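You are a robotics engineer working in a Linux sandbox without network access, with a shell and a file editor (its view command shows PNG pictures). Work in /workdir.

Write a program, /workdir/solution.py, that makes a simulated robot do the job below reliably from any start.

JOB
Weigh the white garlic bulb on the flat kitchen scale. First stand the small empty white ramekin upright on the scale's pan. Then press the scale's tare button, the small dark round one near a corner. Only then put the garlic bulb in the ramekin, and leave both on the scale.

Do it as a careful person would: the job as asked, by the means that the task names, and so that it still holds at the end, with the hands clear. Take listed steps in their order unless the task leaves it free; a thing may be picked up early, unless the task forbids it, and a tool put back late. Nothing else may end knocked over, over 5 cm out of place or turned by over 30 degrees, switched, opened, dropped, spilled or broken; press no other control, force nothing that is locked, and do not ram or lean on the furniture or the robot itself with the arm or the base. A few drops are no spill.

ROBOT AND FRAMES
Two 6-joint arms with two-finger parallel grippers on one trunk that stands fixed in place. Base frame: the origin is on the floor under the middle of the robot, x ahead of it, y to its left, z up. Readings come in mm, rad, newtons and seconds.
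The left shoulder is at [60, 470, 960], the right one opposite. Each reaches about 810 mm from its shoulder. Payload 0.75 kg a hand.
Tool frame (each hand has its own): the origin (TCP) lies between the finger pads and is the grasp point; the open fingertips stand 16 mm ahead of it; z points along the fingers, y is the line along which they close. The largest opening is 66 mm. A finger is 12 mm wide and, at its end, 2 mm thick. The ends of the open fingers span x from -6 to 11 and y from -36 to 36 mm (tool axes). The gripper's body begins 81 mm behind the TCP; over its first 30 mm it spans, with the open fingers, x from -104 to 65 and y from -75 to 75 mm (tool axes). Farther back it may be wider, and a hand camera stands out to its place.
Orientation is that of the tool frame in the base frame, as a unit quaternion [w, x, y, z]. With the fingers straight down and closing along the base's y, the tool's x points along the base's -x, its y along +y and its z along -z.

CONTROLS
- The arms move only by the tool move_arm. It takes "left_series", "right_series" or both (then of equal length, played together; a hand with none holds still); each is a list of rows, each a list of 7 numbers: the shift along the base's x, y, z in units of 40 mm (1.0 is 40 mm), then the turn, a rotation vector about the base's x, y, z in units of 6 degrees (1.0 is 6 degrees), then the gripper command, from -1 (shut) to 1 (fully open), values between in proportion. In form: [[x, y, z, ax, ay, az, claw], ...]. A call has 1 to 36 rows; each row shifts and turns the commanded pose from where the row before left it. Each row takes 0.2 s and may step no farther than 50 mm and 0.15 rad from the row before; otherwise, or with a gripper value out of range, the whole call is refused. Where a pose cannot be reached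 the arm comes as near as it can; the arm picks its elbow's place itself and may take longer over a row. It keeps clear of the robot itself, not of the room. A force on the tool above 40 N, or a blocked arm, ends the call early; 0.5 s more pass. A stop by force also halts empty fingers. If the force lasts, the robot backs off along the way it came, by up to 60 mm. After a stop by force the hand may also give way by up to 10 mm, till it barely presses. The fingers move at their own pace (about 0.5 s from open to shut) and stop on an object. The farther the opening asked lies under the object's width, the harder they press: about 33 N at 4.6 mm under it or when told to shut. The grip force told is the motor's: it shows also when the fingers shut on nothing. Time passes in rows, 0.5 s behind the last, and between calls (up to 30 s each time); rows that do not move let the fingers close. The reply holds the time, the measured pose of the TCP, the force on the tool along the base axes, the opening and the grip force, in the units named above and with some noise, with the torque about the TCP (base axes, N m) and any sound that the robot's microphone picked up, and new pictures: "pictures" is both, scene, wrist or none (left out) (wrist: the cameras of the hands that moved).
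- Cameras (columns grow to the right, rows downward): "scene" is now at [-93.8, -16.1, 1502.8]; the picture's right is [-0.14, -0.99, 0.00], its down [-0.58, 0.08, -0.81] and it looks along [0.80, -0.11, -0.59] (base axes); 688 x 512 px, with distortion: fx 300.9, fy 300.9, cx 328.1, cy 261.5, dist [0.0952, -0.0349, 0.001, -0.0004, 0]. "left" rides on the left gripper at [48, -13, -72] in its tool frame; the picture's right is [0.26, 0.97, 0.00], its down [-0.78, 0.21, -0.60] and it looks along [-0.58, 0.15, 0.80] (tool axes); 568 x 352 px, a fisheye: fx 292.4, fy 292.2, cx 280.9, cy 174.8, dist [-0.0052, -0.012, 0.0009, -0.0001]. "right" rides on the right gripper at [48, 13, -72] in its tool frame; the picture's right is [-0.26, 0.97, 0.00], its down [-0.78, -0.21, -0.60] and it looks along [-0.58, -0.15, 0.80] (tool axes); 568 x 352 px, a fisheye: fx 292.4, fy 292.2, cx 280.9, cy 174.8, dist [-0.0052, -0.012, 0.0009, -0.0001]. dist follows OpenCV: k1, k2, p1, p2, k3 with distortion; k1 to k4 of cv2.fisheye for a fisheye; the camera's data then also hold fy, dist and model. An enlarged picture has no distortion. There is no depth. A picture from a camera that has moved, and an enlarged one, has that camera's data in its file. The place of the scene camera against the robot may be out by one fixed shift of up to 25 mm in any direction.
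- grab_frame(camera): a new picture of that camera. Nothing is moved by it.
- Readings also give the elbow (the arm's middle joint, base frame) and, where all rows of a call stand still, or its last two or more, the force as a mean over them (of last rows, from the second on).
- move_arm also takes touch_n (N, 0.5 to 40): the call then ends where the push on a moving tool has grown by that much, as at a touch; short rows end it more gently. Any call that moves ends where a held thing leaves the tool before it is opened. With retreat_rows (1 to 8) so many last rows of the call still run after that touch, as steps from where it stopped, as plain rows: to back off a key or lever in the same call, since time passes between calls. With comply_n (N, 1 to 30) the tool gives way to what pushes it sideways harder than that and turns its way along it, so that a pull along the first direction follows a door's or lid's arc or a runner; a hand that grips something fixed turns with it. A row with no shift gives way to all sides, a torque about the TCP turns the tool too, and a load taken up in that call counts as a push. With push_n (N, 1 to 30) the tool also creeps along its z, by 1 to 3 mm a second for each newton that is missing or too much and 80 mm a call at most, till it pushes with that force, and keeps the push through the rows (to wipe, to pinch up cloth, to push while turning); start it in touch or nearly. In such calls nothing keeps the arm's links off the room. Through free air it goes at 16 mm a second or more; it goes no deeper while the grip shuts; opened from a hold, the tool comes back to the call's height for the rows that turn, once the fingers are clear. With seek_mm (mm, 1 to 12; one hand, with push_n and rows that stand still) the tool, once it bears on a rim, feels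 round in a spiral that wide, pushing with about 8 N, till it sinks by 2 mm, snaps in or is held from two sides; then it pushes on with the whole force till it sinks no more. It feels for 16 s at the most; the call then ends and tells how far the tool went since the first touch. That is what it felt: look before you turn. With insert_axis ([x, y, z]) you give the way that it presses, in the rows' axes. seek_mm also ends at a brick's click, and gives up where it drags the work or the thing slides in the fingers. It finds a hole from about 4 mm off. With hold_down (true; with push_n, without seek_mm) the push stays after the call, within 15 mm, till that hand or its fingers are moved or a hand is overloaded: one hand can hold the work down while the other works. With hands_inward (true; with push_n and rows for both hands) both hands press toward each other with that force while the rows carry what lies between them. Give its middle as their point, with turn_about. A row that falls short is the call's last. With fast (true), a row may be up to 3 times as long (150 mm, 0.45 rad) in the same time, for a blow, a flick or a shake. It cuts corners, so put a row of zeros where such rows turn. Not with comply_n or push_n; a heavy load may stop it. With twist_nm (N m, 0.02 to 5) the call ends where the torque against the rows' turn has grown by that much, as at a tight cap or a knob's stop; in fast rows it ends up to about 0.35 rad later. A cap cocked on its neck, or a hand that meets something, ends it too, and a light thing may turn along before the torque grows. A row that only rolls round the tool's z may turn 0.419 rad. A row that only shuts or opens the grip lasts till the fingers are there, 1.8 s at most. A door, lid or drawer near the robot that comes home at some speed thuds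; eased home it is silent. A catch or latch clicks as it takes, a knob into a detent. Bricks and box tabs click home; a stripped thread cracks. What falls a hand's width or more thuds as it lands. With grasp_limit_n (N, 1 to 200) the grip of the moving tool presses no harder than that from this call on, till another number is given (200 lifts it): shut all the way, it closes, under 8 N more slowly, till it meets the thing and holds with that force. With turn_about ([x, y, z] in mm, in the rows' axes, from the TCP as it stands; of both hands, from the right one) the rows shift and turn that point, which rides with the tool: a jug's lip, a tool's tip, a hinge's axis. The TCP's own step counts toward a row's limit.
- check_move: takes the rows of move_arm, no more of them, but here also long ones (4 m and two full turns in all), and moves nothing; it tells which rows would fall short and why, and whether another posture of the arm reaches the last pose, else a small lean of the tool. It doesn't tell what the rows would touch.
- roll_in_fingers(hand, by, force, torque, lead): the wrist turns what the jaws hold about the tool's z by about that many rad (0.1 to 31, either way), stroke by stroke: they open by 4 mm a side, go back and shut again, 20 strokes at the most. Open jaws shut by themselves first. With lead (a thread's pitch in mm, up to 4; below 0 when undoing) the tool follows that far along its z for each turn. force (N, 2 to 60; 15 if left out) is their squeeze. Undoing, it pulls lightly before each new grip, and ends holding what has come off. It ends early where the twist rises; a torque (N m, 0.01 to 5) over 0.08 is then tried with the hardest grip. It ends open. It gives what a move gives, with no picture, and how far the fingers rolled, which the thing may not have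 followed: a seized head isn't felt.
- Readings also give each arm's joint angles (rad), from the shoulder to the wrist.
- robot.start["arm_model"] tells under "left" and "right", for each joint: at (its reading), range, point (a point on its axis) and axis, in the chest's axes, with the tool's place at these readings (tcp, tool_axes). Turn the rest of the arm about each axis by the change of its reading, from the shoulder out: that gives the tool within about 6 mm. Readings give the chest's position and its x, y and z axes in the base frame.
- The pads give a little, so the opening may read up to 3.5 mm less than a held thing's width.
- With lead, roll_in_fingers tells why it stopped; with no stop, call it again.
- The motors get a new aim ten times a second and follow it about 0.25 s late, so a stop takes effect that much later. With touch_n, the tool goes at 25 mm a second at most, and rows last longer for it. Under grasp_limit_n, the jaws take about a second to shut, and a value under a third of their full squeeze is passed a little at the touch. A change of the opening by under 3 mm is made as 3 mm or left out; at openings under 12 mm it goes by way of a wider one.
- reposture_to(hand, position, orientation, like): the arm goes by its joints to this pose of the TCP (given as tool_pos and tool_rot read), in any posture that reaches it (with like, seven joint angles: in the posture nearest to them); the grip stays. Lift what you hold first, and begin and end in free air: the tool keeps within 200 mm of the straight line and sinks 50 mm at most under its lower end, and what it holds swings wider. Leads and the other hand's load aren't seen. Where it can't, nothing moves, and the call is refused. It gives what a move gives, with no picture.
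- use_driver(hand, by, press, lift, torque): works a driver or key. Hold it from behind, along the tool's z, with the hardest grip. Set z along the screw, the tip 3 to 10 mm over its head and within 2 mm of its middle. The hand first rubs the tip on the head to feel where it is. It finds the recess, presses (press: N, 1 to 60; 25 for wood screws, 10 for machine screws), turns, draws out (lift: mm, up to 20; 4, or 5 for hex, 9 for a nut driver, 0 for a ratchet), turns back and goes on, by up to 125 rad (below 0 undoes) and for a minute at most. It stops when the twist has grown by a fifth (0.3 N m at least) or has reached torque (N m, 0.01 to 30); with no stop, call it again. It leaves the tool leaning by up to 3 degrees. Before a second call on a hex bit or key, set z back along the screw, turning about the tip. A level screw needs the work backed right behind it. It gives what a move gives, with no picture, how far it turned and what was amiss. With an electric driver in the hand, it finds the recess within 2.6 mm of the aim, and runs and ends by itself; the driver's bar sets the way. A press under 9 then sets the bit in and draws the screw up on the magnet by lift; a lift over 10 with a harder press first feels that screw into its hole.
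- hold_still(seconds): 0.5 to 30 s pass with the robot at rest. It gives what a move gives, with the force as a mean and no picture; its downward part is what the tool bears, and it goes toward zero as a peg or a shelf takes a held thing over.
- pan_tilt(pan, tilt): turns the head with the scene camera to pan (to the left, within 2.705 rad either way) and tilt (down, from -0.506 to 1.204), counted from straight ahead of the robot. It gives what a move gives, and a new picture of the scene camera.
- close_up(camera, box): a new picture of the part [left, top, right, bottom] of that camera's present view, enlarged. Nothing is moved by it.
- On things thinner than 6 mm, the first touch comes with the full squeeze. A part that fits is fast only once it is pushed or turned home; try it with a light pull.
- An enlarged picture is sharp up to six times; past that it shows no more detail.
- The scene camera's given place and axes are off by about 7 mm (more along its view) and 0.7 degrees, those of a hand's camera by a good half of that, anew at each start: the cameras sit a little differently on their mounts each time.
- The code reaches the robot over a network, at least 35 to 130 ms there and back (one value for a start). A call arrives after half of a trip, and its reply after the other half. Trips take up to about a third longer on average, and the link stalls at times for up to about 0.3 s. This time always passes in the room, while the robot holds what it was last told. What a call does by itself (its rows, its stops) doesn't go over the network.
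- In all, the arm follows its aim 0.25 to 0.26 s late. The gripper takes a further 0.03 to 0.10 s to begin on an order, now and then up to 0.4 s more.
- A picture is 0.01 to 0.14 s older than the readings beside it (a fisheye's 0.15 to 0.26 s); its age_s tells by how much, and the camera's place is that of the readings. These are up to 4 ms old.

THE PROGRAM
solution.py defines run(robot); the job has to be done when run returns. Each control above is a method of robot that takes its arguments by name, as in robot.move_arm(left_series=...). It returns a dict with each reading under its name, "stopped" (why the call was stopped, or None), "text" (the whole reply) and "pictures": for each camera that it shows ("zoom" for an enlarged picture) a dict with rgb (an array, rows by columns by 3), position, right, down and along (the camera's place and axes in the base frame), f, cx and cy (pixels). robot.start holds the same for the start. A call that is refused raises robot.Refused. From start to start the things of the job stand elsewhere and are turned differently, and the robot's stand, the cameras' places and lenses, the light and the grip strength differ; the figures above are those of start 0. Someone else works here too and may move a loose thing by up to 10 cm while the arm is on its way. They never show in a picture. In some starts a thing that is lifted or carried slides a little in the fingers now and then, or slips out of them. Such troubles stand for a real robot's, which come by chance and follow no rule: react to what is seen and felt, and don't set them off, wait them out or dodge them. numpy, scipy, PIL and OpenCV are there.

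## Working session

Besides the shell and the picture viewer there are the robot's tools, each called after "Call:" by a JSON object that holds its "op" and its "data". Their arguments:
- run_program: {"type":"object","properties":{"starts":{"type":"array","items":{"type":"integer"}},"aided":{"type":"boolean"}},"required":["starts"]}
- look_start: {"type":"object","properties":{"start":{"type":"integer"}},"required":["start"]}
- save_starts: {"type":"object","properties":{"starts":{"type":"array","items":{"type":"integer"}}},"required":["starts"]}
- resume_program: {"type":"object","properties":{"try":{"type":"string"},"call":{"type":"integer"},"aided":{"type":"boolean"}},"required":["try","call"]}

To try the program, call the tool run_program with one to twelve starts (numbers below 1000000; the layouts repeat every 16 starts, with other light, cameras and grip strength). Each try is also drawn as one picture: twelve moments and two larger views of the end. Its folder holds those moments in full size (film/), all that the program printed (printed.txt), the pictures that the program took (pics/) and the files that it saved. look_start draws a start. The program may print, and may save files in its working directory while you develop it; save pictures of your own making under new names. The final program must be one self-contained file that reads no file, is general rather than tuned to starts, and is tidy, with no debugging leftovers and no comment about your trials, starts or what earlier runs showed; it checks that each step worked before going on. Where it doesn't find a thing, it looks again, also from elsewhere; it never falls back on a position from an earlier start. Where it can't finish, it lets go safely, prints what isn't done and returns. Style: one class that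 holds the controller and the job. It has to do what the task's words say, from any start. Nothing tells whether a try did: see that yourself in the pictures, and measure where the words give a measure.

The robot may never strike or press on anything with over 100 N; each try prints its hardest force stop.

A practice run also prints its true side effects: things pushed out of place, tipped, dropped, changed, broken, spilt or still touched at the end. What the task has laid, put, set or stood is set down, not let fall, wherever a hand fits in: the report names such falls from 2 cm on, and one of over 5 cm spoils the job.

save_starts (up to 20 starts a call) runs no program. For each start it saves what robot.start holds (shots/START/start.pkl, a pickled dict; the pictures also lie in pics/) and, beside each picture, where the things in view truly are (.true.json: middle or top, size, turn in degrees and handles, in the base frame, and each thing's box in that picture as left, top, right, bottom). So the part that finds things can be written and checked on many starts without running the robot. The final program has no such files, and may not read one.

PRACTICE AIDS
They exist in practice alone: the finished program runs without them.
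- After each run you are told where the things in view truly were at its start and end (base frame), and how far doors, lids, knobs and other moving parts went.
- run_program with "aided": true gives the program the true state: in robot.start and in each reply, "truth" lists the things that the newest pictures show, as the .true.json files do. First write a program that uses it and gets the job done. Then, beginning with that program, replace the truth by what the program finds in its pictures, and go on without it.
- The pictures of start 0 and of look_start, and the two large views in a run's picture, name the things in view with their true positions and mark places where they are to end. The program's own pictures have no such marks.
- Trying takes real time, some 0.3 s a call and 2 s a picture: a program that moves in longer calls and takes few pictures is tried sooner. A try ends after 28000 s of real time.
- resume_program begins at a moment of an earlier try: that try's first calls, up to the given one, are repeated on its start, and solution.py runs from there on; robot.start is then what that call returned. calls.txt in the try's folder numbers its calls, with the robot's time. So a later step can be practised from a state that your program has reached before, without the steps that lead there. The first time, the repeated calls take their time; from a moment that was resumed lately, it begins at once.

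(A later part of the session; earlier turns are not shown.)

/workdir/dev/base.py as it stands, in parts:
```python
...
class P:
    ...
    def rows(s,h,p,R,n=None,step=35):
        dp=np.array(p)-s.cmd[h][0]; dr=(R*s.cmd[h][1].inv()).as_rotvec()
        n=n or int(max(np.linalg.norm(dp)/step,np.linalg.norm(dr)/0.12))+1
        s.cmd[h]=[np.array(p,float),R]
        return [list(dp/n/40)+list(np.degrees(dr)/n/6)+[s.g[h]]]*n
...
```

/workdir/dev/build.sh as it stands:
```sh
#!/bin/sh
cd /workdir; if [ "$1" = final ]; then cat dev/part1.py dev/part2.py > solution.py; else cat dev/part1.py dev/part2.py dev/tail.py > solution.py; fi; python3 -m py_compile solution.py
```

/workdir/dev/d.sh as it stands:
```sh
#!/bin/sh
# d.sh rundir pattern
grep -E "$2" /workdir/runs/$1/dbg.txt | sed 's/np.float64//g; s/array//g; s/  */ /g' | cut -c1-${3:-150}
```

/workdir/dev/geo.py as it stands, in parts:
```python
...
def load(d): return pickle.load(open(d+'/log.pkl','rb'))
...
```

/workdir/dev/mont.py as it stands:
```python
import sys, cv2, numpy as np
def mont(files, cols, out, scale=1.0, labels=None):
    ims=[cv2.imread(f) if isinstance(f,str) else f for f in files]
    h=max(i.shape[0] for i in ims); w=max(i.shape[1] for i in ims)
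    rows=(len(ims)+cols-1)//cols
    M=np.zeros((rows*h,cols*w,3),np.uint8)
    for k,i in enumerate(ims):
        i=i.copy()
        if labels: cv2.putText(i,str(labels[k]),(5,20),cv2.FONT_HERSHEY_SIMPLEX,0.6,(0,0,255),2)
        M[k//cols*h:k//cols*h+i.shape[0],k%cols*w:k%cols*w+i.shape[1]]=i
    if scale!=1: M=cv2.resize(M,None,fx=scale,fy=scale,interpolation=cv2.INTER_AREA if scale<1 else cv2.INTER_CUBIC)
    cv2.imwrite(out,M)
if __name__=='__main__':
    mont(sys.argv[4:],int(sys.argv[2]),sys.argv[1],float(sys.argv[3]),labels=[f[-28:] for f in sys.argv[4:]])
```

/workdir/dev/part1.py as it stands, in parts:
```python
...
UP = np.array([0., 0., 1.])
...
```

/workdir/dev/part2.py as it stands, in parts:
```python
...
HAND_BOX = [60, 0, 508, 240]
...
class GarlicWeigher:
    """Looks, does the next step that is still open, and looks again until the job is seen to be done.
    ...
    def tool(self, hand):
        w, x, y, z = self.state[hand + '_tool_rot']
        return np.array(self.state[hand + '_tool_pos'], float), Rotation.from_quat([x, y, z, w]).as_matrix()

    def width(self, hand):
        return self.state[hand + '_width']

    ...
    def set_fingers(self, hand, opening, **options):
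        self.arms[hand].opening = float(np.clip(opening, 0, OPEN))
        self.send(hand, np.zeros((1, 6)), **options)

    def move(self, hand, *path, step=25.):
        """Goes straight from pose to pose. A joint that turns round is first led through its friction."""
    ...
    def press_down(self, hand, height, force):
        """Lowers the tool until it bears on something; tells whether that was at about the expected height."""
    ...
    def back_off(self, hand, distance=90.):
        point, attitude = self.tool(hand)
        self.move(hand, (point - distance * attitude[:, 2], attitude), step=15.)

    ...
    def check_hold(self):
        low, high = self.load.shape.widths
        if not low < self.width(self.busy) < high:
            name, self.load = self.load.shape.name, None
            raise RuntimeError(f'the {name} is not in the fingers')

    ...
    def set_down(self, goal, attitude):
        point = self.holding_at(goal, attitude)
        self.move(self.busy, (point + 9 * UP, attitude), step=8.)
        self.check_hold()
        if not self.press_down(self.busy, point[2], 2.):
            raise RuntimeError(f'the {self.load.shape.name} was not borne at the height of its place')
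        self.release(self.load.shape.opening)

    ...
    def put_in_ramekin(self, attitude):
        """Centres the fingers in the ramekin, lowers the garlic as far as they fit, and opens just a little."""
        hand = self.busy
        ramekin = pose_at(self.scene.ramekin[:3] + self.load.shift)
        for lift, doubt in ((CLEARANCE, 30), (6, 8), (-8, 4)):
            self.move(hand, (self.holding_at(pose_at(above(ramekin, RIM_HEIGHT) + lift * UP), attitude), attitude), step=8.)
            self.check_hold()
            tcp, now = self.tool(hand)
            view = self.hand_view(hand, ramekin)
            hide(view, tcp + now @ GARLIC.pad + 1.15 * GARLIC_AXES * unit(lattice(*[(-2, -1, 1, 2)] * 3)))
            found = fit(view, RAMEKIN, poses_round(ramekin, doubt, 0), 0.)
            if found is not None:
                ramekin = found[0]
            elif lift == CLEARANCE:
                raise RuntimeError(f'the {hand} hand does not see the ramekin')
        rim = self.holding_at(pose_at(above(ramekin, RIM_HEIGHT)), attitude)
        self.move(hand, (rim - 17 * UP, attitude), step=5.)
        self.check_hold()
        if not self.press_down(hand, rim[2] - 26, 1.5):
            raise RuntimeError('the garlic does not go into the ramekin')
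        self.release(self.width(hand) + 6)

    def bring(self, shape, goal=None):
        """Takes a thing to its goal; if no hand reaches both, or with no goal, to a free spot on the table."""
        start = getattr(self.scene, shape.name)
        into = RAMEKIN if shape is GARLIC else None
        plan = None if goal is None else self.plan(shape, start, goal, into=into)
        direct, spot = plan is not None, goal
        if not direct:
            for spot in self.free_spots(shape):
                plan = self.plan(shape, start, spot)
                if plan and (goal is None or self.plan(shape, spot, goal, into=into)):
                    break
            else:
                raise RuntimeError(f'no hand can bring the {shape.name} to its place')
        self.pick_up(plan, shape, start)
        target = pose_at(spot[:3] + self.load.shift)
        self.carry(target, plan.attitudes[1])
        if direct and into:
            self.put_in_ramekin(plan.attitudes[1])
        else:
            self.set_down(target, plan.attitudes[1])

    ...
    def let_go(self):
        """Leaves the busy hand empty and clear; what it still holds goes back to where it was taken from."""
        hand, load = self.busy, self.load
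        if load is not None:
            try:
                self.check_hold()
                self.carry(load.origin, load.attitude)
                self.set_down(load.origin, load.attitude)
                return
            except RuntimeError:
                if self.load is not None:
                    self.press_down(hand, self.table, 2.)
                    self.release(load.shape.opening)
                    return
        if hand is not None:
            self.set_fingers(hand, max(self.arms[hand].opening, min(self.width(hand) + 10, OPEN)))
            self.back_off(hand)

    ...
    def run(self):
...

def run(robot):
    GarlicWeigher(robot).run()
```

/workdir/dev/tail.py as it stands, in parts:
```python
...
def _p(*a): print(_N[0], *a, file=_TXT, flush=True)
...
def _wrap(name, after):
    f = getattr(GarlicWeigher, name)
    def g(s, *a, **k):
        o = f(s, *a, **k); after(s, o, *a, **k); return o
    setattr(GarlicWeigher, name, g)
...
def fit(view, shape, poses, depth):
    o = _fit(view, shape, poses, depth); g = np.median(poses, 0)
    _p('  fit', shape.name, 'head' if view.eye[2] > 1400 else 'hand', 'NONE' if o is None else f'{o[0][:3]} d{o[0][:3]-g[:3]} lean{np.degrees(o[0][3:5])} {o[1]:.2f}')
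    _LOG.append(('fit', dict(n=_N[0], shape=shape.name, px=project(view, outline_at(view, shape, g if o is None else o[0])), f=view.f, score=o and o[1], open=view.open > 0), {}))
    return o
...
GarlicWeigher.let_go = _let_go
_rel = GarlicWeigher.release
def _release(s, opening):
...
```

View /workdir/runs/010_start33/film.png

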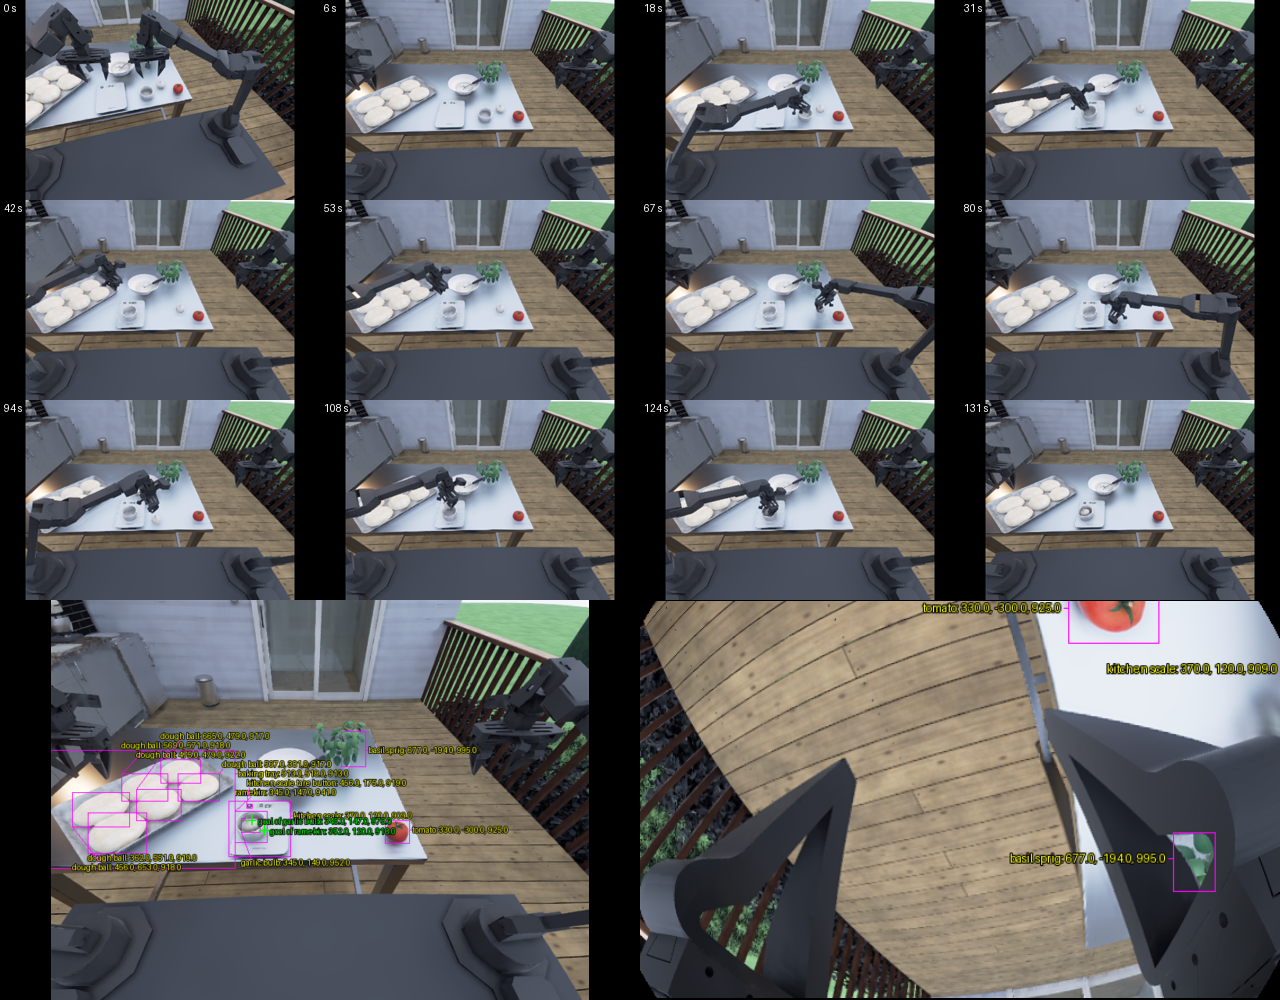

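```bash
cd /workdir; dev/d.sh 010_start33 '.' 150 | grep -v 'fit.*head' | tail -n +65 | tail -28; dev/d.sh 010_start32 'fit ram|mv' | sed -n 3,12p
```

```text
91 fit garlic hand [300.9 -36.1 908.4] d[ -6.2 -14.3 8.6] lean[ 0. -0.] 0.68
92 HOVER shift [ -6.1 -14.3 8.6]
93 mv l d [ -6.3 -21. -27.2] err [-1. 3.4 0.9] F [2.2, -4.4, 7.9] w 65.5 z 1016.2
94 fit garlic hand [300.7 -37.4 903.2] d[-0.2 -1.3 -5.1] lean[0. 0.] 0.67
95 mv l d [ 3.3 -9.7 -37.6] err [0.1 1.4 0.4] F [2.2, -3.9, 6.5] w 65.5 z 979.0
96 fit garlic hand [303. -36.7 900.2] d[ 2.2 0.7 -3.1] lean[0. 0.] 0.57
97 mv l d [ 4.1 -4.7 -29. ] err [-1.8 1.6 0. ] F [1.9, -5.4, 6.5] w 65.5 z 950.0
98 fit garlic hand [304.3 -35.9 899.7] d[ 1.4 0.8 -0.5] lean[0. 0.] 0.54
99 mv l d [ 4.9 -4.3 -22.2] err [-0.2 1.1 -0. ] F [1.2, -4.2, 6.0] w 65.5 z 927.8
101 PICKED [ -2.7 -14.2 -0.1] 53.8 16.6
102 mv l d [ 0. 0. 22.9] err [-0.2 1.1 -6.8] F [-1.0, 0.3, -9.9] w 53.8 z 943.0
103 mv l d [ 37. 157. 70.2] err [ 2.1 -5.3 8.7] F [13.3, -16.4, 2.5] w 53.8 z 1021.9
104 mv l d [-2.1 5.3 -8.7] err [0.1 2.2 1.1] F [13.2, -16.7, 4.9] w 53.8 z 1014.3
105 fit ramekin hand [336.3 121.3 917.7] d[-3.1 -2.9 0. ] lean[-0.2 2.3] 0.42
106 mv l d [ -1.4 -5. -17.1] err [-0.4 0.8 3.3] F [2.5, -2.5, 6.8] w 53.8 z 1000.5
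107 fit ramekin hand [337.8 119.9 917.7] d[ 1.4 -1.4 -0. ] lean[-3.4 1.3] 0.51
108 mv l d [ 1. 0.4 -17.4] err [-0.2 -0.8 0.2] F [1.2, -3.7, 6.3] w 53.8 z 983.3
109 fit ramekin hand NONE
110 mv l d [ 0.2 0.8 -9.2] err [ 1.2 1.5 -0.9] F [1.6, -3.1, 6.1] w 53.8 z 973.2
111 push [343. 120.6 967.4] [1.8, -2.3, 5.7] 53.8
112 push [343. 120.8 961.7] [1.3, -4.2, 6.1] 53.8
113 push [343.2 120.7 959.3] [3.7, -5.1, 7.9] 53.8
113 PRESSED True dz -5.8 moved [ 0.3 0. -13.9] F [3.7, -5.1, 7.9] t 118.3
114 TRUTH at release [('ramekin', [343.0, 123.0, 941.0]), ('garlic bulb', [347.0, 121.0, 959.0])]
116 mv l d [-0.3 -0.3 90. ] err [ 1.8 -1. -3.6] F [-1.8, 2.0, -10.4] w 56.9 z 1045.7
117 mv l d [-14.8 330.5 104.3] err [-2.1 0.9 13.8] F [12.4, -1.4, 6.9] w 59.7 z 1163.8
121 ink 41.0
122 SURVEY t 129.2 [369.3 136.1 899.4 -0. -0. 0. ] [345.6 162.2 917.4] [343.7 165.3 924.7] True 1453
6 fit ramekin head [521.4 -41.4 887.1] d[ 0.3 0.6 -0. ] lean[ 0.3 -1.2] 0.65
8 mv r d [ 127.4 384.6 -101. ] err [ 1. -0.1 -9.4] F [-14.8, -13.5, -6.8] w 66.1 z 1035.6
11 fit ramekin hand [501.1 -38.4 901.2] d[-20.4 3. 14.1] lean[2.2 1.3] 0.85
12 fit ramekin head [521.6 -41.1 887.1] d[ 0.1 0.4 -0. ] lean[ 0.8 -1.4] 0.58
13 mv r d [ -9.7 18.4 -21.9] err [-2. -0.8 0.8] F [2.9, 2.8, 6.0] w 38.0 z 1014.6
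14 fit ramekin hand [498.9 -42. 898.2] d[-2.1 -3.6 -2.9] lean[2.3 1.8] 0.82
15 mv r d [ 7.3 8.6 -32.8] err [-0.6 -1.2 -2. ] F [-7.0, -9.9, -1.0] w 38.0 z 979.8
16 fit ramekin hand NONE
18 mv r d [-20.3 -31.4 81.8] err [2.5 4. 0.1] F [-1.0, 0.8, -8.2] w 48.1 z 1060.4
19 mv r d [-106.5 -383.6 89.6] err [-1.8 -0.5 14.2] F [6.8, 2.2, 1.2] w 48.1 z 1164.2
```

```bash
cd /workdir; cat > dev/w.py <<'E'
import pickle,sys,numpy as np
st,log=pickle.load(open(f'/workdir/runs/{sys.argv[1]}/log.pkl','rb'))
calls=[e for e in log if e[0] not in('fit','joint')]
for n in range(int(sys.argv[2]),int(sys.argv[3])+1):
    name,k,r=calls[n-1]
    if name!='move_arm': continue
    h='left' if 'left_series' in k else 'right'; rows=np.array(k[h+'_series'])
    print(n,h[0],len(rows),'cmd',round((rows[-1,6]+1)*33,1),'w',r[h+'_width'],'f',r[h+'_finger_force'],'z',r[h+'_tool_pos'][2],'F',r[h+'_ft_force'],'t',r['time_s'],[l for l in r['text'].splitlines() if 'sound' in l.lower() or 'heard' in l.lower()])
E
python3 dev/w.py 010_start33 108 118; python3 dev/w.py 010_start32 146 155; python3 dev/vf.py 4 0.55 010_start33:105,107,109,114 010_start32:143,145,16,151 
```

```text
108 l 3 cmd 0.0 w 53.8 f 16.9 z 983.3 F [1.2, -3.7, 6.3] t 111.6 []
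110 l 2 cmd 0.0 w 53.8 f 16.6 z 973.2 F [1.6, -3.1, 6.1] t 112.9 []
111 l 6 cmd 0.0 w 53.8 f 17.1 z 967.4 F [1.8, -2.3, 5.7] t 114.7 []
112 l 6 cmd 0.0 w 53.8 f 16.8 z 961.7 F [1.3, -4.2, 6.1] t 116.5 []
113 l 6 cmd 0.0 w 53.8 f 16.9 z 959.3 F [3.7, -5.1, 7.9] t 118.3 []
115 l 1 cmd 59.8 w 54.2 f 0.1 z 959.3 F [-6.2, 7.4, 1.9] t 124.0 []
116 l 7 cmd 59.8 w 56.9 f 0.1 z 1045.7 F [-1.8, 2.0, -10.4] t 126.0 []
117 l 13 cmd 59.8 w 59.7 f 0.1 z 1163.8 F [12.4, -1.4, 6.9] t 129.2 ['heard: thud']
147 l 3 cmd 0.0 w 55.4 f 16.5 z 980.3 F [20.9, -19.3, 4.3] t 154.0 []
148 l 6 cmd 0.0 w 55.4 f 16.2 z 974.8 F [18.1, -17.0, 3.9] t 155.8 []
149 l 6 cmd 0.0 w 55.1 f 15.9 z 970.7 F [19.3, -17.0, 5.3] t 157.7 []
150 l 6 cmd 0.0 w 55.1 f 16.2 z 969.0 F [17.8, -16.7, 7.6] t 159.5 []
152 l 1 cmd 61.1 w 60.9 f 0.1 z 968.6 F [15.4, -14.1, 5.8] t 160.6 []
153 l 7 cmd 61.1 w 61.2 f 0.1 z 1071.8 F [-18.6, 17.1, -12.2] t 162.6 []
154 l 12 cmd 61.1 w 61.2 f 0.1 z 1161.2 F [11.1, -1.5, 8.0] t 165.7 []Traceback (most recent call last):
  File "/workdir/dev/vf.py", line 11, in <module>
    p=list(calls[n-1][2]['pictures'].values())[0]; im=cv2.imdecode(p['rgb'],1)[...,::-1].copy(); t=''
      ~~~~~~~~~~~~~~~~~~~~~~~~~~~~~~~~~~~~~~~~^^^
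IndexError: list index out of range
```

View /workdir/dev/m1.png

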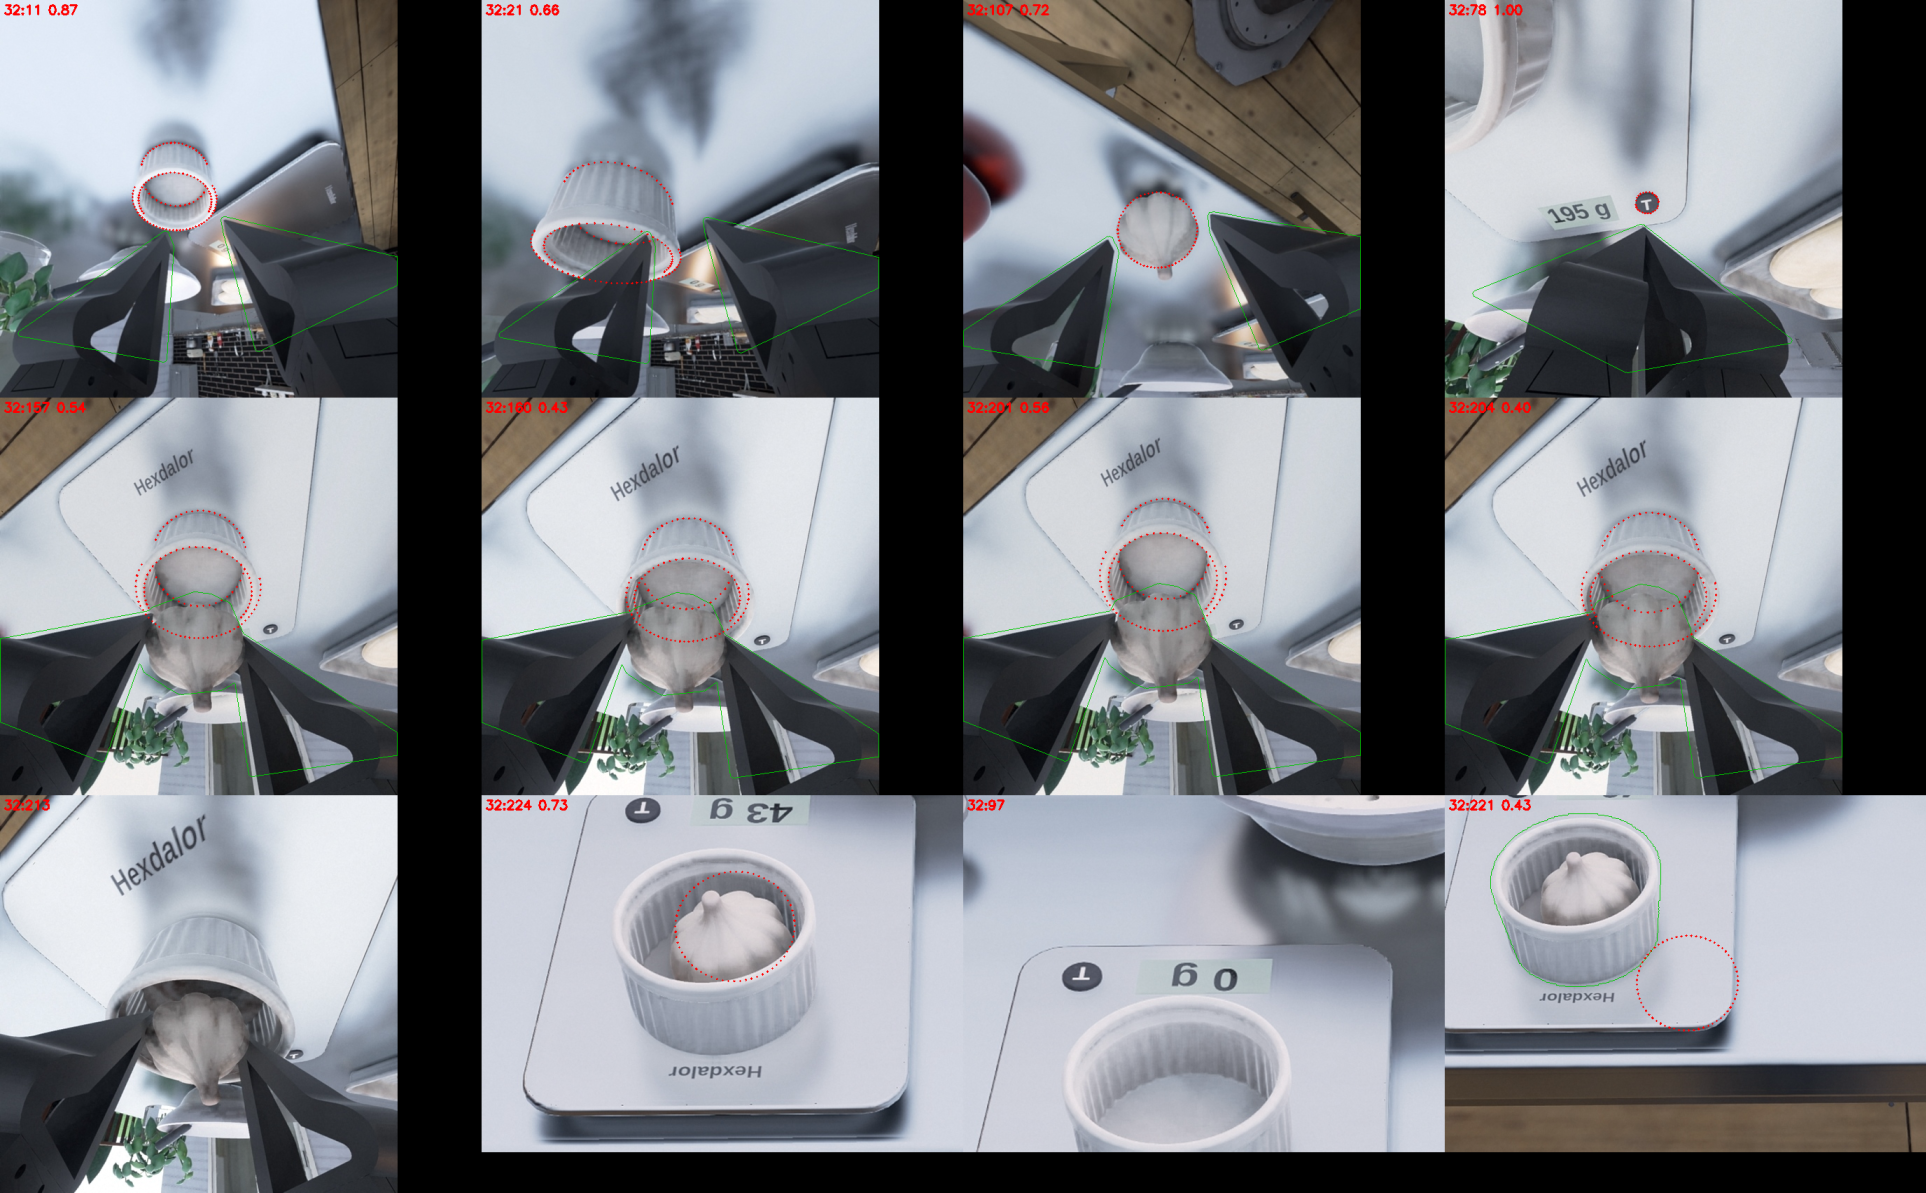

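```bash
cd /workdir; python3 - <<'E'
p='dev/part2.py'; s=open(p).read()
old=s[s.index("        self.move(hand, (rim - 17 * UP, attitude), step=5.)"):s.index("    def bring(")]
new='''        self.move(hand, (rim - 26 * UP, attitude), step=5.)
        self.check_hold()
        if self.tool(hand)[0][2] > rim[2] - 14:
            raise RuntimeError('the garlic does not go into the ramekin')
        self.release_in_ramekin()

    def release_in_ramekin(self):
        """Opens just a little, and higher up if the rim hinders it, so that the fingers don't lift the ramekin."""
        hand, self.load = self.busy, None
        held = self.width(hand)
        for _ in range(3):
            self.set_fingers(hand, held + 6)
            free = self.width(hand) > self.arms[hand].opening - 1
            self.set_fingers(hand, self.width(hand) - 3)
            if free:
                break
            self.back_off(hand, 8.)
        self.back_off(hand)

'''
s=s.replace(old,new)
s=s.replace("self.press_down(self.busy, point[2], 2.)","self.press_down(self.busy, point[2], 4.)").replace("self.press_down(hand, self.table, 2.)","self.press_down(hand, self.table, 4.)")
s=s.replace("lowers the garlic as far as they fit, and opens just a little.","and lowers the garlic as far as they fit.").replace("in the ramekin, and lowers","in the ramekin and lowers")
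open(p,'w').write(s)
p='dev/tail.py'; s=open(p).read()
old=s[s.index("_rel = GarlicWeigher.release"):s.index("def run(robot):")]
new='''def _truth_before(name):
    f = getattr(GarlicWeigher, name)
    def g(s, *a):
        if 'truth' in s.robot.start:
            r = s.robot.close_up(camera=s.busy, box=HAND_BOX)
            _p('TRUTH at', name, [(t['name'][0], t['centre']) for t in r['truth'] if t['name'] in ('ramekin', 'garlic bulb')])
        f(s, *a)
    setattr(GarlicWeigher, name, g)
_truth_before('release'); _truth_before('release_in_ramekin')
_wrap('set_fingers', lambda s, o, h, w, **k: _p('    fingers %.1f' % w, s.width(h)))
'''
s=s.replace(old,new)
open(p,'w').write(s)
E
dev/build.sh
```

```text
(no output)
```

Call:
{"op": "run_program", "data": {"starts": [34,35,36,37,38,39], "aided": true}}

```text
start 34: the program ran to its end; ended at 132 s after 117 calls; force stops 0; side effects: none; picture: runs/011_start34/film.png
truly, at the start (base frame, mm): ramekin middle [352.0, -69.0, 923.0], turned 179.0 degrees; kitchen scale pan top [402.0, 120.0, 918.0], turned 90.0 degrees; kitchen scale tare button middle [506.0, 175.0, 919.0], slid to -0.0 (shut 0.0, open 2.0); garlic bulb middle [466.0, -188.0, 926.0], turned -135.0 degrees; kitchen scale middle [420.0, 120.0, 909.0], turned 90.0 degrees; tomato middle [380.0, -300.0, 925.0], turned 90.0 degrees; serving spoon middle [669.0, 1.0, 955.0], turned 93.0 degrees
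truly, at the end (base frame, mm): ramekin middle [402.0, 134.0, 941.0], turned 171.0 degrees; kitchen scale pan top [402.0, 120.0, 918.0], turned 90.0 degrees; kitchen scale tare button middle [506.0, 175.0, 919.0], slid to -0.0 (shut 0.0, open 2.0); garlic bulb middle [400.0, 137.0, 952.0], turned -75.0 degrees; dough ball middle [411.0, 551.0, 919.0]; tomato middle [380.0, -300.0, 925.0], turned 90.0 degrees; dough ball middle [525.0, 479.0, 922.0]; baking tray middle [563.0, 518.0, 913.0], turned 139.0 degrees; dough ball middle [506.0, 654.0, 918.0]; dough ball middle [616.0, 381.0, 917.0]; dough ball middle [619.0, 571.0, 918.0]; kitchen scale middle [420.0, 120.0, 909.0], turned 90.0 degrees
truly, parts that move: kitchen scale tare button slides from 0 (shut) to 2 (open) mm: -0 at the start, -0 to 2 on the way, -0 at the end
Done.

start 35: the program ran to its end; ended at 166 s after 156 calls; force stops 0; side effects: none; picture: runs/011_start35/film.png
truly, at the start (base frame, mm): ramekin middle [444.0, -24.0, 923.0], turned 58.0 degrees; kitchen scale pan top [402.0, 170.0, 918.0], turned 90.0 degrees; kitchen scale tare button middle [506.0, 225.0, 919.0], slid to -0.0 (shut 0.0, open 2.0); garlic bulb middle [440.0, -135.0, 926.0], turned 109.0 degrees; kitchen scale middle [420.0, 170.0, 909.0], turned 90.0 degrees; tomato middle [380.0, -250.0, 925.0], turned 90.0 degrees; serving spoon middle [669.0, 51.0, 955.0], turned 93.0 degrees
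truly, at the end (base frame, mm): ramekin middle [401.0, 177.0, 941.0], turned 75.0 degrees; kitchen scale pan top [402.0, 170.0, 918.0], turned 90.0 degrees; kitchen scale tare button middle [506.0, 225.0, 919.0], slid to -0.0 (shut 0.0, open 2.0); garlic bulb middle [397.0, 176.0, 952.0], turned 160.0 degrees; dough ball middle [412.0, 601.0, 919.0]; tomato middle [380.0, -250.0, 925.0], turned 90.0 degrees; dough ball middle [525.0, 529.0, 922.0]; baking tray middle [563.0, 568.0, 913.0], turned 139.0 degrees; dough ball middle [617.0, 431.0, 917.0]; kitchen scale middle [420.0, 170.0, 909.0], turned 90.0 degrees; dough ball middle [506.0, 703.0, 918.0]; dough ball middle [619.0, 621.0, 918.0]
truly, parts that move: kitchen scale tare button slides from 0 (shut) to 2 (open) mm: -0 at the start, -0 to 2 on the way, -0 at the end
Trying again: the left arm was stopped: stopped in row 7 (left hand): the held thing left the tool; the commanded pose is now the measured one.
Trying again: the left hand does not see the ramekin.
Done.

start 36: the program ran to its end; ended at 177 s after 123 calls; force stops 0; side effects: none; picture: runs/011_start36/film.png
truly, at the start (base frame, mm): ramekin middle [432.0, -133.0, 923.0], turned 0.0 degrees; kitchen scale pan top [452.0, 70.0, 918.0], turned 90.0 degrees; kitchen scale tare button middle [556.0, 125.0, 919.0], slid to -0.0 (shut 0.0, open 2.0); garlic bulb middle [387.0, -251.0, 926.0], turned 106.0 degrees; kitchen scale middle [470.0, 70.0, 909.0], turned 90.0 degrees; tomato middle [430.0, -350.0, 925.0], turned 90.0 degrees
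truly, at the end (base frame, mm): ramekin middle [432.0, -133.0, 923.0], turned 0.0 degrees; kitchen scale pan top [452.0, 70.0, 918.0], turned 90.0 degrees; kitchen scale tare button middle [556.0, 125.0, 919.0], slid to -0.0 (shut 0.0, open 2.0); garlic bulb middle [387.0, -251.0, 926.0], turned 106.0 degrees; tomato middle [430.0, -350.0, 925.0], turned 90.0 degrees; dough ball middle [462.0, 501.0, 919.0]; dough ball middle [575.0, 429.0, 922.0]; dough ball middle [556.0, 603.0, 918.0]; baking tray middle [613.0, 468.0, 913.0], turned 139.0 degrees; dough ball middle [669.0, 521.0, 918.0]; dough ball middle [667.0, 331.0, 917.0]
truly, parts that move: kitchen scale tare button slides from 0 (shut) to 2 (open) mm: -0 at the start, -0 to -0 on the way, -0 at the end
Trying again: no hand can bring the ramekin to its place.
Trying again: no hand can bring the ramekin to its place.
Trying again: no hand can bring the ramekin to its place.
Trying again: no hand can bring the ramekin to its place.
Trying again: no hand can bring the ramekin to its place.
Trying again: no hand can bring the ramekin to its place.
Trying again: no hand can bring the ramekin to its place.
Trying again: no hand can bring the ramekin to its place.
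Trying again: no hand can bring the ramekin to its place.
Trying again: no hand can bring the ramekin to its place.
Trying again: no hand can bring the ramekin to its place.
Trying again: no hand can bring the ramekin to its place.
Trying again: no hand can bring the ramekin to its place.
Trying again: no hand can bring the ramekin to its place.
Trying again: no hand can bring the ramekin to its place.
Trying again: no hand can bring the ramekin to its place.
Trying again: no hand can bring the ramekin to its place.
Trying again: no hand can bring the ramekin to its place.
Trying again: no hand can bring the ramekin to its place.
Trying again: no hand can bring the ramekin to its place.
Trying again: no hand can bring the ramekin to its place.
Trying again: no hand can bring the ramekin to its place.
Trying again: no hand can bring the ramekin to its place.
Trying again: no hand can bring the ramekin to its place.
Not done: standing the ramekin on the pan and what follows (no hand can bring the ramekin to its place).

start 37: the program ran to its end; ended at 211 s after 199 calls; force stops 0; side effects: none; picture: runs/011_start37/film.png
truly, at the start (base frame, mm): ramekin middle [368.0, -171.0, 923.0], turned 136.0 degrees; kitchen scale pan top [402.0, 70.0, 918.0], turned 90.0 degrees; kitchen scale tare button middle [506.0, 125.0, 919.0], slid to -0.0 (shut 0.0, open 2.0); garlic bulb middle [459.0, -304.0, 926.0], turned 97.0 degrees; kitchen scale middle [420.0, 70.0, 909.0], turned 90.0 degrees; tomato middle [380.0, -350.0, 925.0], turned 90.0 degrees; flour bowl middle [665.0, -4.0, 940.0], turned 90.0 degrees; serving spoon middle [669.0, -49.0, 955.0], turned 93.0 degrees
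truly, at the end (base frame, mm): ramekin middle [400.0, 72.0, 941.0], turned 166.0 degrees; kitchen scale pan top [402.0, 70.0, 918.0], turned 90.0 degrees; kitchen scale tare button middle [506.0, 125.0, 919.0], slid to -0.0 (shut 0.0, open 2.0); garlic bulb middle [396.0, 81.0, 952.0], turned 131.0 degrees; dough ball middle [411.0, 501.0, 919.0]; tomato middle [380.0, -350.0, 925.0], turned 90.0 degrees; dough ball middle [525.0, 429.0, 922.0]; dough ball middle [506.0, 604.0, 918.0]; baking tray middle [563.0, 468.0, 913.0], turned 139.0 degrees; dough ball middle [619.0, 521.0, 918.0]; dough ball middle [616.0, 331.0, 917.0]
truly, parts that move: kitchen scale tare button slides from 0 (shut) to 2 (open) mm: -0 at the start, -0 to 2 on the way, -0 at the end
Trying again: the left hand does not see the ramekin.
Trying again: the right hand does not see the ramekin.
Done.

start 38: the program ran to its end; ended at 115 s after 114 calls; force stops 0; side effects: none; picture: runs/011_start38/film.png
truly, at the start (base frame, mm): ramekin middle [436.0, -52.0, 923.0], turned 32.0 degrees; kitchen scale pan top [452.0, 120.0, 918.0], turned 90.0 degrees; kitchen scale tare button middle [556.0, 175.0, 919.0], slid to -0.0 (shut 0.0, open 2.0); garlic bulb middle [472.0, -169.0, 926.0], turned -74.0 degrees; kitchen scale middle [470.0, 120.0, 909.0], turned 90.0 degrees; tomato middle [430.0, -300.0, 925.0], turned 90.0 degrees
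truly, at the end (base frame, mm): ramekin middle [445.0, 124.0, 941.0], turned 62.0 degrees; kitchen scale pan top [452.0, 120.0, 918.0], turned 90.0 degrees; kitchen scale tare button middle [556.0, 175.0, 919.0], slid to -0.0 (shut 0.0, open 2.0); garlic bulb middle [443.0, 127.0, 952.0], turned -51.0 degrees; dough ball middle [462.0, 551.0, 919.0]; tomato middle [430.0, -300.0, 925.0], turned 90.0 degrees; dough ball middle [575.0, 479.0, 922.0]; baking tray middle [613.0, 518.0, 913.0], turned 139.0 degrees; dough ball middle [556.0, 653.0, 918.0]; dough ball middle [667.0, 381.0, 917.0]; dough ball middle [669.0, 571.0, 918.0]; kitchen scale middle [470.0, 120.0, 909.0], turned 90.0 degrees
truly, parts that move: kitchen scale tare button slides from 0 (shut) to 2 (open) mm: -0 at the start, -0 to 2 on the way, -0 at the end
Done.

start 39: the program ran to its end; ended at 93 s after 90 calls; force stops 0; side effects: none; picture: runs/011_start39/film.png
truly, at the start (base frame, mm): ramekin middle [484.0, -111.0, 923.0], turned -98.0 degrees; kitchen scale pan top [402.0, 70.0, 918.0], turned 90.0 degrees; kitchen scale tare button middle [506.0, 125.0, 919.0], slid to -0.0 (shut 0.0, open 2.0); garlic bulb middle [383.0, -160.0, 926.0], turned 99.0 degrees; kitchen scale middle [420.0, 70.0, 909.0], turned 90.0 degrees; tomato middle [380.0, -350.0, 925.0], turned 90.0 degrees; serving spoon middle [669.0, -49.0, 955.0], turned 93.0 degrees; basil sprig middle [723.0, -194.0, 986.0], turned 88.0 degrees; basil sprig middle [727.0, -244.0, 995.0], turned 89.0 degrees; flour bowl middle [665.0, -4.0, 940.0], turned 90.0 degrees
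truly, at the end (base frame, mm): ramekin middle [393.0, 62.0, 941.0], turned -88.0 degrees; kitchen scale pan top [402.0, 70.0, 918.0], turned 90.0 degrees; kitchen scale tare button middle [506.0, 125.0, 919.0], slid to -0.0 (shut 0.0, open 2.0); garlic bulb middle [395.0, 68.0, 952.0], turned 112.0 degrees; tomato middle [380.0, -350.0, 925.0], turned 90.0 degrees; dough ball middle [412.0, 501.0, 919.0]; dough ball middle [525.0, 429.0, 922.0]; dough ball middle [506.0, 603.0, 918.0]; baking tray middle [563.0, 468.0, 913.0], turned 139.0 degrees; dough ball middle [619.0, 521.0, 918.0]; dough ball middle [617.0, 331.0, 917.0]
truly, parts that move: kitchen scale tare button slides from 0 (shut) to 2 (open) mm: -0 at the start, -0 to 2 on the way, -0 at the end
Done.
```

```bash
cd /workdir; for s in 34 35 37 38 39; do echo == $s; dev/d.sh 011_start$s 'PRESS|TRUTH|LETGO|hand NONE' 125; done; dev/d.sh 011_start36 'SURV|PLAN' | head -8;  dev/d.sh 011_start35 '.' | grep -v 'fit.*head' | grep -B12 -A22 'LETGO.*held' | cut -c1-130
```

```text
== 34
27 PRESSED True dz 2.1 moved [ 1. -0.1 -7.7] F [2.5, -1.2, 7.7] t 32.7
28 TRUTH at release [('r', [404.0, 132.0, 946.0]), ('g', [466.0, -188.0, 926.0])]
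46 PRESSED True dz 5.1 moved [ 3.8 -2.9 -2.5] F [-2.3, 3.0, 13.8] t 52.8
72 PRESSED True dz -2.0 moved [ 0.3 1.1 -11.7] F [2.8, 4.0, 11.0] t 81.5
73 TRUTH at release [('r', [403.0, 132.0, 941.0]), ('g', [361.0, -26.0, 926.0])]
103 fit ramekin hand NONE
105 TRUTH at release_in_ramekin [('r', [403.0, 132.0, 941.0]), ('g', [409.0, 128.0, 964.0])]
== 35
24 LETGO RuntimeError: the left arm was stopped: stopped in row 7 (left hand): the held thing left the tool; the commanded po
39 fit ramekin hand NONE
39 LETGO RuntimeError: the left hand does not see the ramekin
65 PRESSED True dz 13.8 moved [-0.1 0.1 -0.8] F [-0.5, -2.5, 8.0] t 72.5
66 TRUTH at release [('r', [397.0, 172.0, 947.0]), ('g', [440.0, -135.0, 926.0])]
85 PRESSED True dz 1.5 moved [ 0.6 -0.6 -7.1] F [5.3, -1.6, 12.6] t 93.0
111 PRESSED True dz -3.6 moved [ -0.1 1.1 -12.8] F [5.5, 9.2, 12.1] t 121.7
112 TRUTH at release [('r', [397.0, 170.0, 941.0]), ('g', [364.0, 7.0, 926.0])]
142 fit ramekin hand NONE
144 TRUTH at release_in_ramekin [('r', [398.0, 174.0, 944.0]), ('g', [403.0, 171.0, 968.0])]
== 37
26 PRESSED True dz -1.9 moved [ -0.4 0.8 -13. ] F [1.9, 2.9, 10.3] t 27.8
27 TRUTH at release [('r', [376.0, -100.0, 923.0]), ('g', [459.0, -304.0, 926.0])]
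43 fit ramekin hand NONE
43 LETGO RuntimeError: the left hand does not see the ramekin
60 fit ramekin hand NONE
60 LETGO RuntimeError: the right hand does not see the ramekin
85 PRESSED True dz -0.3 moved [ -0.6 0.8 -11.9] F [0.6, 2.6, 8.5] t 89.7
86 TRUTH at release [('r', [375.0, -97.0, 923.0]), ('g', [459.0, -304.0, 926.0])]
111 PRESSED True dz 3.0 moved [ 0.6 -1.4 -8. ] F [1.3, -4.2, 13.7] t 120.8
112 TRUTH at release [('r', [399.0, 70.0, 941.0]), ('g', [459.0, -304.0, 926.0])]
131 PRESSED True dz 1.4 moved [ 0.5 -0.3 -4.6] F [8.5, -6.5, 15.2] t 141.9
156 PRESSED True dz -2.0 moved [ -0.4 1.6 -13.6] F [5.9, 5.6, 12.1] t 169.9
157 TRUTH at release [('r', [399.0, 70.0, 941.0]), ('g', [358.0, -78.0, 926.0])]
188 fit ramekin hand NONE
190 TRUTH at release_in_ramekin [('r', [399.0, 70.0, 941.0]), ('g', [403.0, 70.0, 965.0])]
== 38
26 PRESSED True dz -0.9 moved [ 0.5 -0.3 -13.4] F [2.6, -2.1, 10.2] t 29.4
27 TRUTH at release [('r', [446.0, 124.0, 942.0]), ('g', [472.0, -169.0, 926.0])]
46 PRESSED True dz -0.5 moved [ 3.9 -2. -8.1] F [6.9, -5.7, 16.3] t 50.5
72 PRESSED True dz -4.3 moved [ 0.1 0.6 -16.7] F [5.8, 6.7, 11.7] t 76.2
73 TRUTH at release [('r', [445.0, 124.0, 941.0]), ('g', [414.0, -33.0, 926.0])]
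103 fit ramekin hand NONE
105 TRUTH at release_in_ramekin [('r', [445.0, 124.0, 941.0]), ('g', [451.0, 120.0, 966.0])]
== 39
27 PRESSED True dz 1.4 moved [ 0. 1.4 -9.7] F [7.3, 9.7, 11.3] t 29.7
28 TRUTH at release [('r', [392.0, 68.0, 941.0]), ('g', [383.0, -160.0, 926.0])]
48 PRESSED True dz -0.1 moved [ 3.5 -3.8 -7. ] F [9.0, -6.5, 14.6] t 51.4
78 TRUTH at release_in_ramekin [('r', [392.0, 68.0, 941.0]), ('g', [391.0, 66.0, 971.0])]
8 SURVEY t 4.7 [465.4 67. 899. -0. 0. 0. ] [ 428.3 -137.3 899. ] [ 382.3 -254.2 899. ] False 1522
8 PLAN ramekin [([ 428.3, -137.3, 899. ]), ([442.4, 66.8, 917. ])] None
8 PLAN ramekin [([ 428.3, -137.3, 899. ]), ([ 420., -100., 899.])] ('right', (2.4), 1, [(42, 10), (46, 10)])
8 PLAN ramekin [([ 420., -100., 899.]), ([442.4, 66.8, 917. ])] None
8 PLAN ramekin [([ 428.3, -137.3, 899. ]), ([ 430., -100., 899.])] ('right', (2.4), 1, [(42, 10), (45, 10)])
8 PLAN ramekin [([ 430., -100., 899.]), ([442.4, 66.8, 917. ])] None
8 PLAN ramekin [([ 428.3, -137.3, 899. ]), ([ 420., -120., 899.])] ('right', (2.4), 1, [(42, 10), (44, 10)])
8 PLAN ramekin [([ 420., -120., 899.]), ([442.4, 66.8, 917. ])] None
12 HOVER shift [ 5.6 23.2 -6.5]
13 mv l d [ 22.9 5.4 -42.2] err [-3.3 0.1 -0.7] F [-2.6, 1.2, 3.4] w 37.9 z 1006.9
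14 fit ramekin hand [445.1 -10. 890.7] d[-5.2 -1.7 -4.7] lean[ 7.9 -5.7] 0.75
15 mv l d [ 8. -9.9 -33. ] err [-1.2 1.4 0.7] F [1.9, -1.8, 6.3] w 37.9 z 974.6
16 fit ramekin hand [443.6 -16.5 887.7] d[-1.5 -6.6 -3. ] lean[ 5.6 -6.4] 0.70
17 mv l d [ 8. -13.3 -27.2] err [ 0.9 0.2 -1.3] F [-12.7, 16.7, -1.9] w 37.9 z 946.1
18 fit ramekin hand [445.3 -22.4 884.1] d[ 1.8 -5.8 -3.6] lean[ 2.3 -5.6] 0.54
19 mv l d [ 8.7 -9.8 -22. ] err [-0.5 0. -0.3] F [-14.1, 17.1, -0.8] w 37.9 z 923.8
20 fingers 0.0 7.6
21 PICKED [ 0.6 9.1 -17.7] 7.6 23.9
22 mv l d [ 0. -0. 22.4] err [ 0.3 2.3 -12. ] F [0.1, -1.9, -11.0] w 7.4 z 934.2
23 mv l d [-0.3 -2.3 12. ] err [1.7 0.7 4.4] F [0.2, 0.9, -10.1] w 6.2 z 950.6
24 LETGO RuntimeError: the left arm was stopped: stopped in row 7 (left hand): the held thing left the tool; the commanded pose is
25 fingers 10.0 9.9
26 mv l d [-29.1 25.8 81.2] err [ 2.1 -1.5 -1.8] F [1.1, -0.6, -8.9] w 9.9 z 1057.2
27 mv l d [-87.5 318.1 92.8] err [-0.7 -2.4 9.6] F [0.8, -1.0, -8.1] w 9.9 z 1159.6
31 SURVEY t 32.0 [421.2 163.3 902.1 -0. 0. -0. ] [431.7 31.8 902.1] [ 438.3 -143.4 902.1] False 1604
31 PLAN ramekin [([431.7, 31.8, 902.1]), ([398.2, 163.4, 920.1])] ('left', (6.5), -1, [(-80, 10), (-42, 10)])
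32 mv l d [ 57.8 -403.9 -89.9] err [ 0.3 3.3 -11.1] F [-16.2, 19.8, -12.2] w 37.9 z 1058.6
33 fingers 38.0 37.9
34 fit ramekin hand [443.9 50.6 900.6] d[12.2 18.8 -1.6] lean[ 6.4 -3.1] 0.74
35 HOVER shift [12. 18.4 -1.6]
36 mv l d [ 12.1 4. -40. ] err [-1.2 -1.4 -3.6] F [18.9, -22.3, 7.4] w 37.9 z 1015.1
37 fit ramekin hand [440.2 48.7 896.9] d[-3.7 -1.9 -3.6] lean[ 5.1 -3.6] 0.70
38 mv l d [ -1.8 -5.3 -31.5] err [-1.6 1.4 0.5] F [18.2, -20.2, 5.0] w 37.9 z 984.1
39 fit ramekin hand NONE
39 LETGO RuntimeError: the left hand does not see the ramekin
40 fingers 47.9 48.0
41 mv l d [-2.9 15.8 88.6] err [ 0.7 -3.4 3.2] F [-17.8, 19.7, -14.5] w 48.0 z 1076.0
42 mv l d [-63. 392.3 74. ] err [ 1.4 0.2 10.9] F [12.4, -2.7, 8.5] w 48.0 z 1160.9
46 SURVEY t 49.5 [420.2 163.1 903.1 -0. -0. -0. ] [370.2 24.4 903.1] [ 437. -143.2 903.1] False 1596
46 PLAN ramekin [([370.2, 24.4, 903.1]), ([397.2, 163.2, 921.1])] ('left', (2.9), -1, [(-70, 10), (-42, 10)])
47 mv l d [ -7.2 -421.8 -90.2] err [-0.4 3.2 -9.1] F [-11.1, 18.2, -11.5] w 37.9 z 1061.6
48 fingers 38.0 37.9
49 fit ramekin hand [389.7 34.9 894.3] d[19.5 10.5 -8.8] lean[ 2.4 -6.2] 0.75
```

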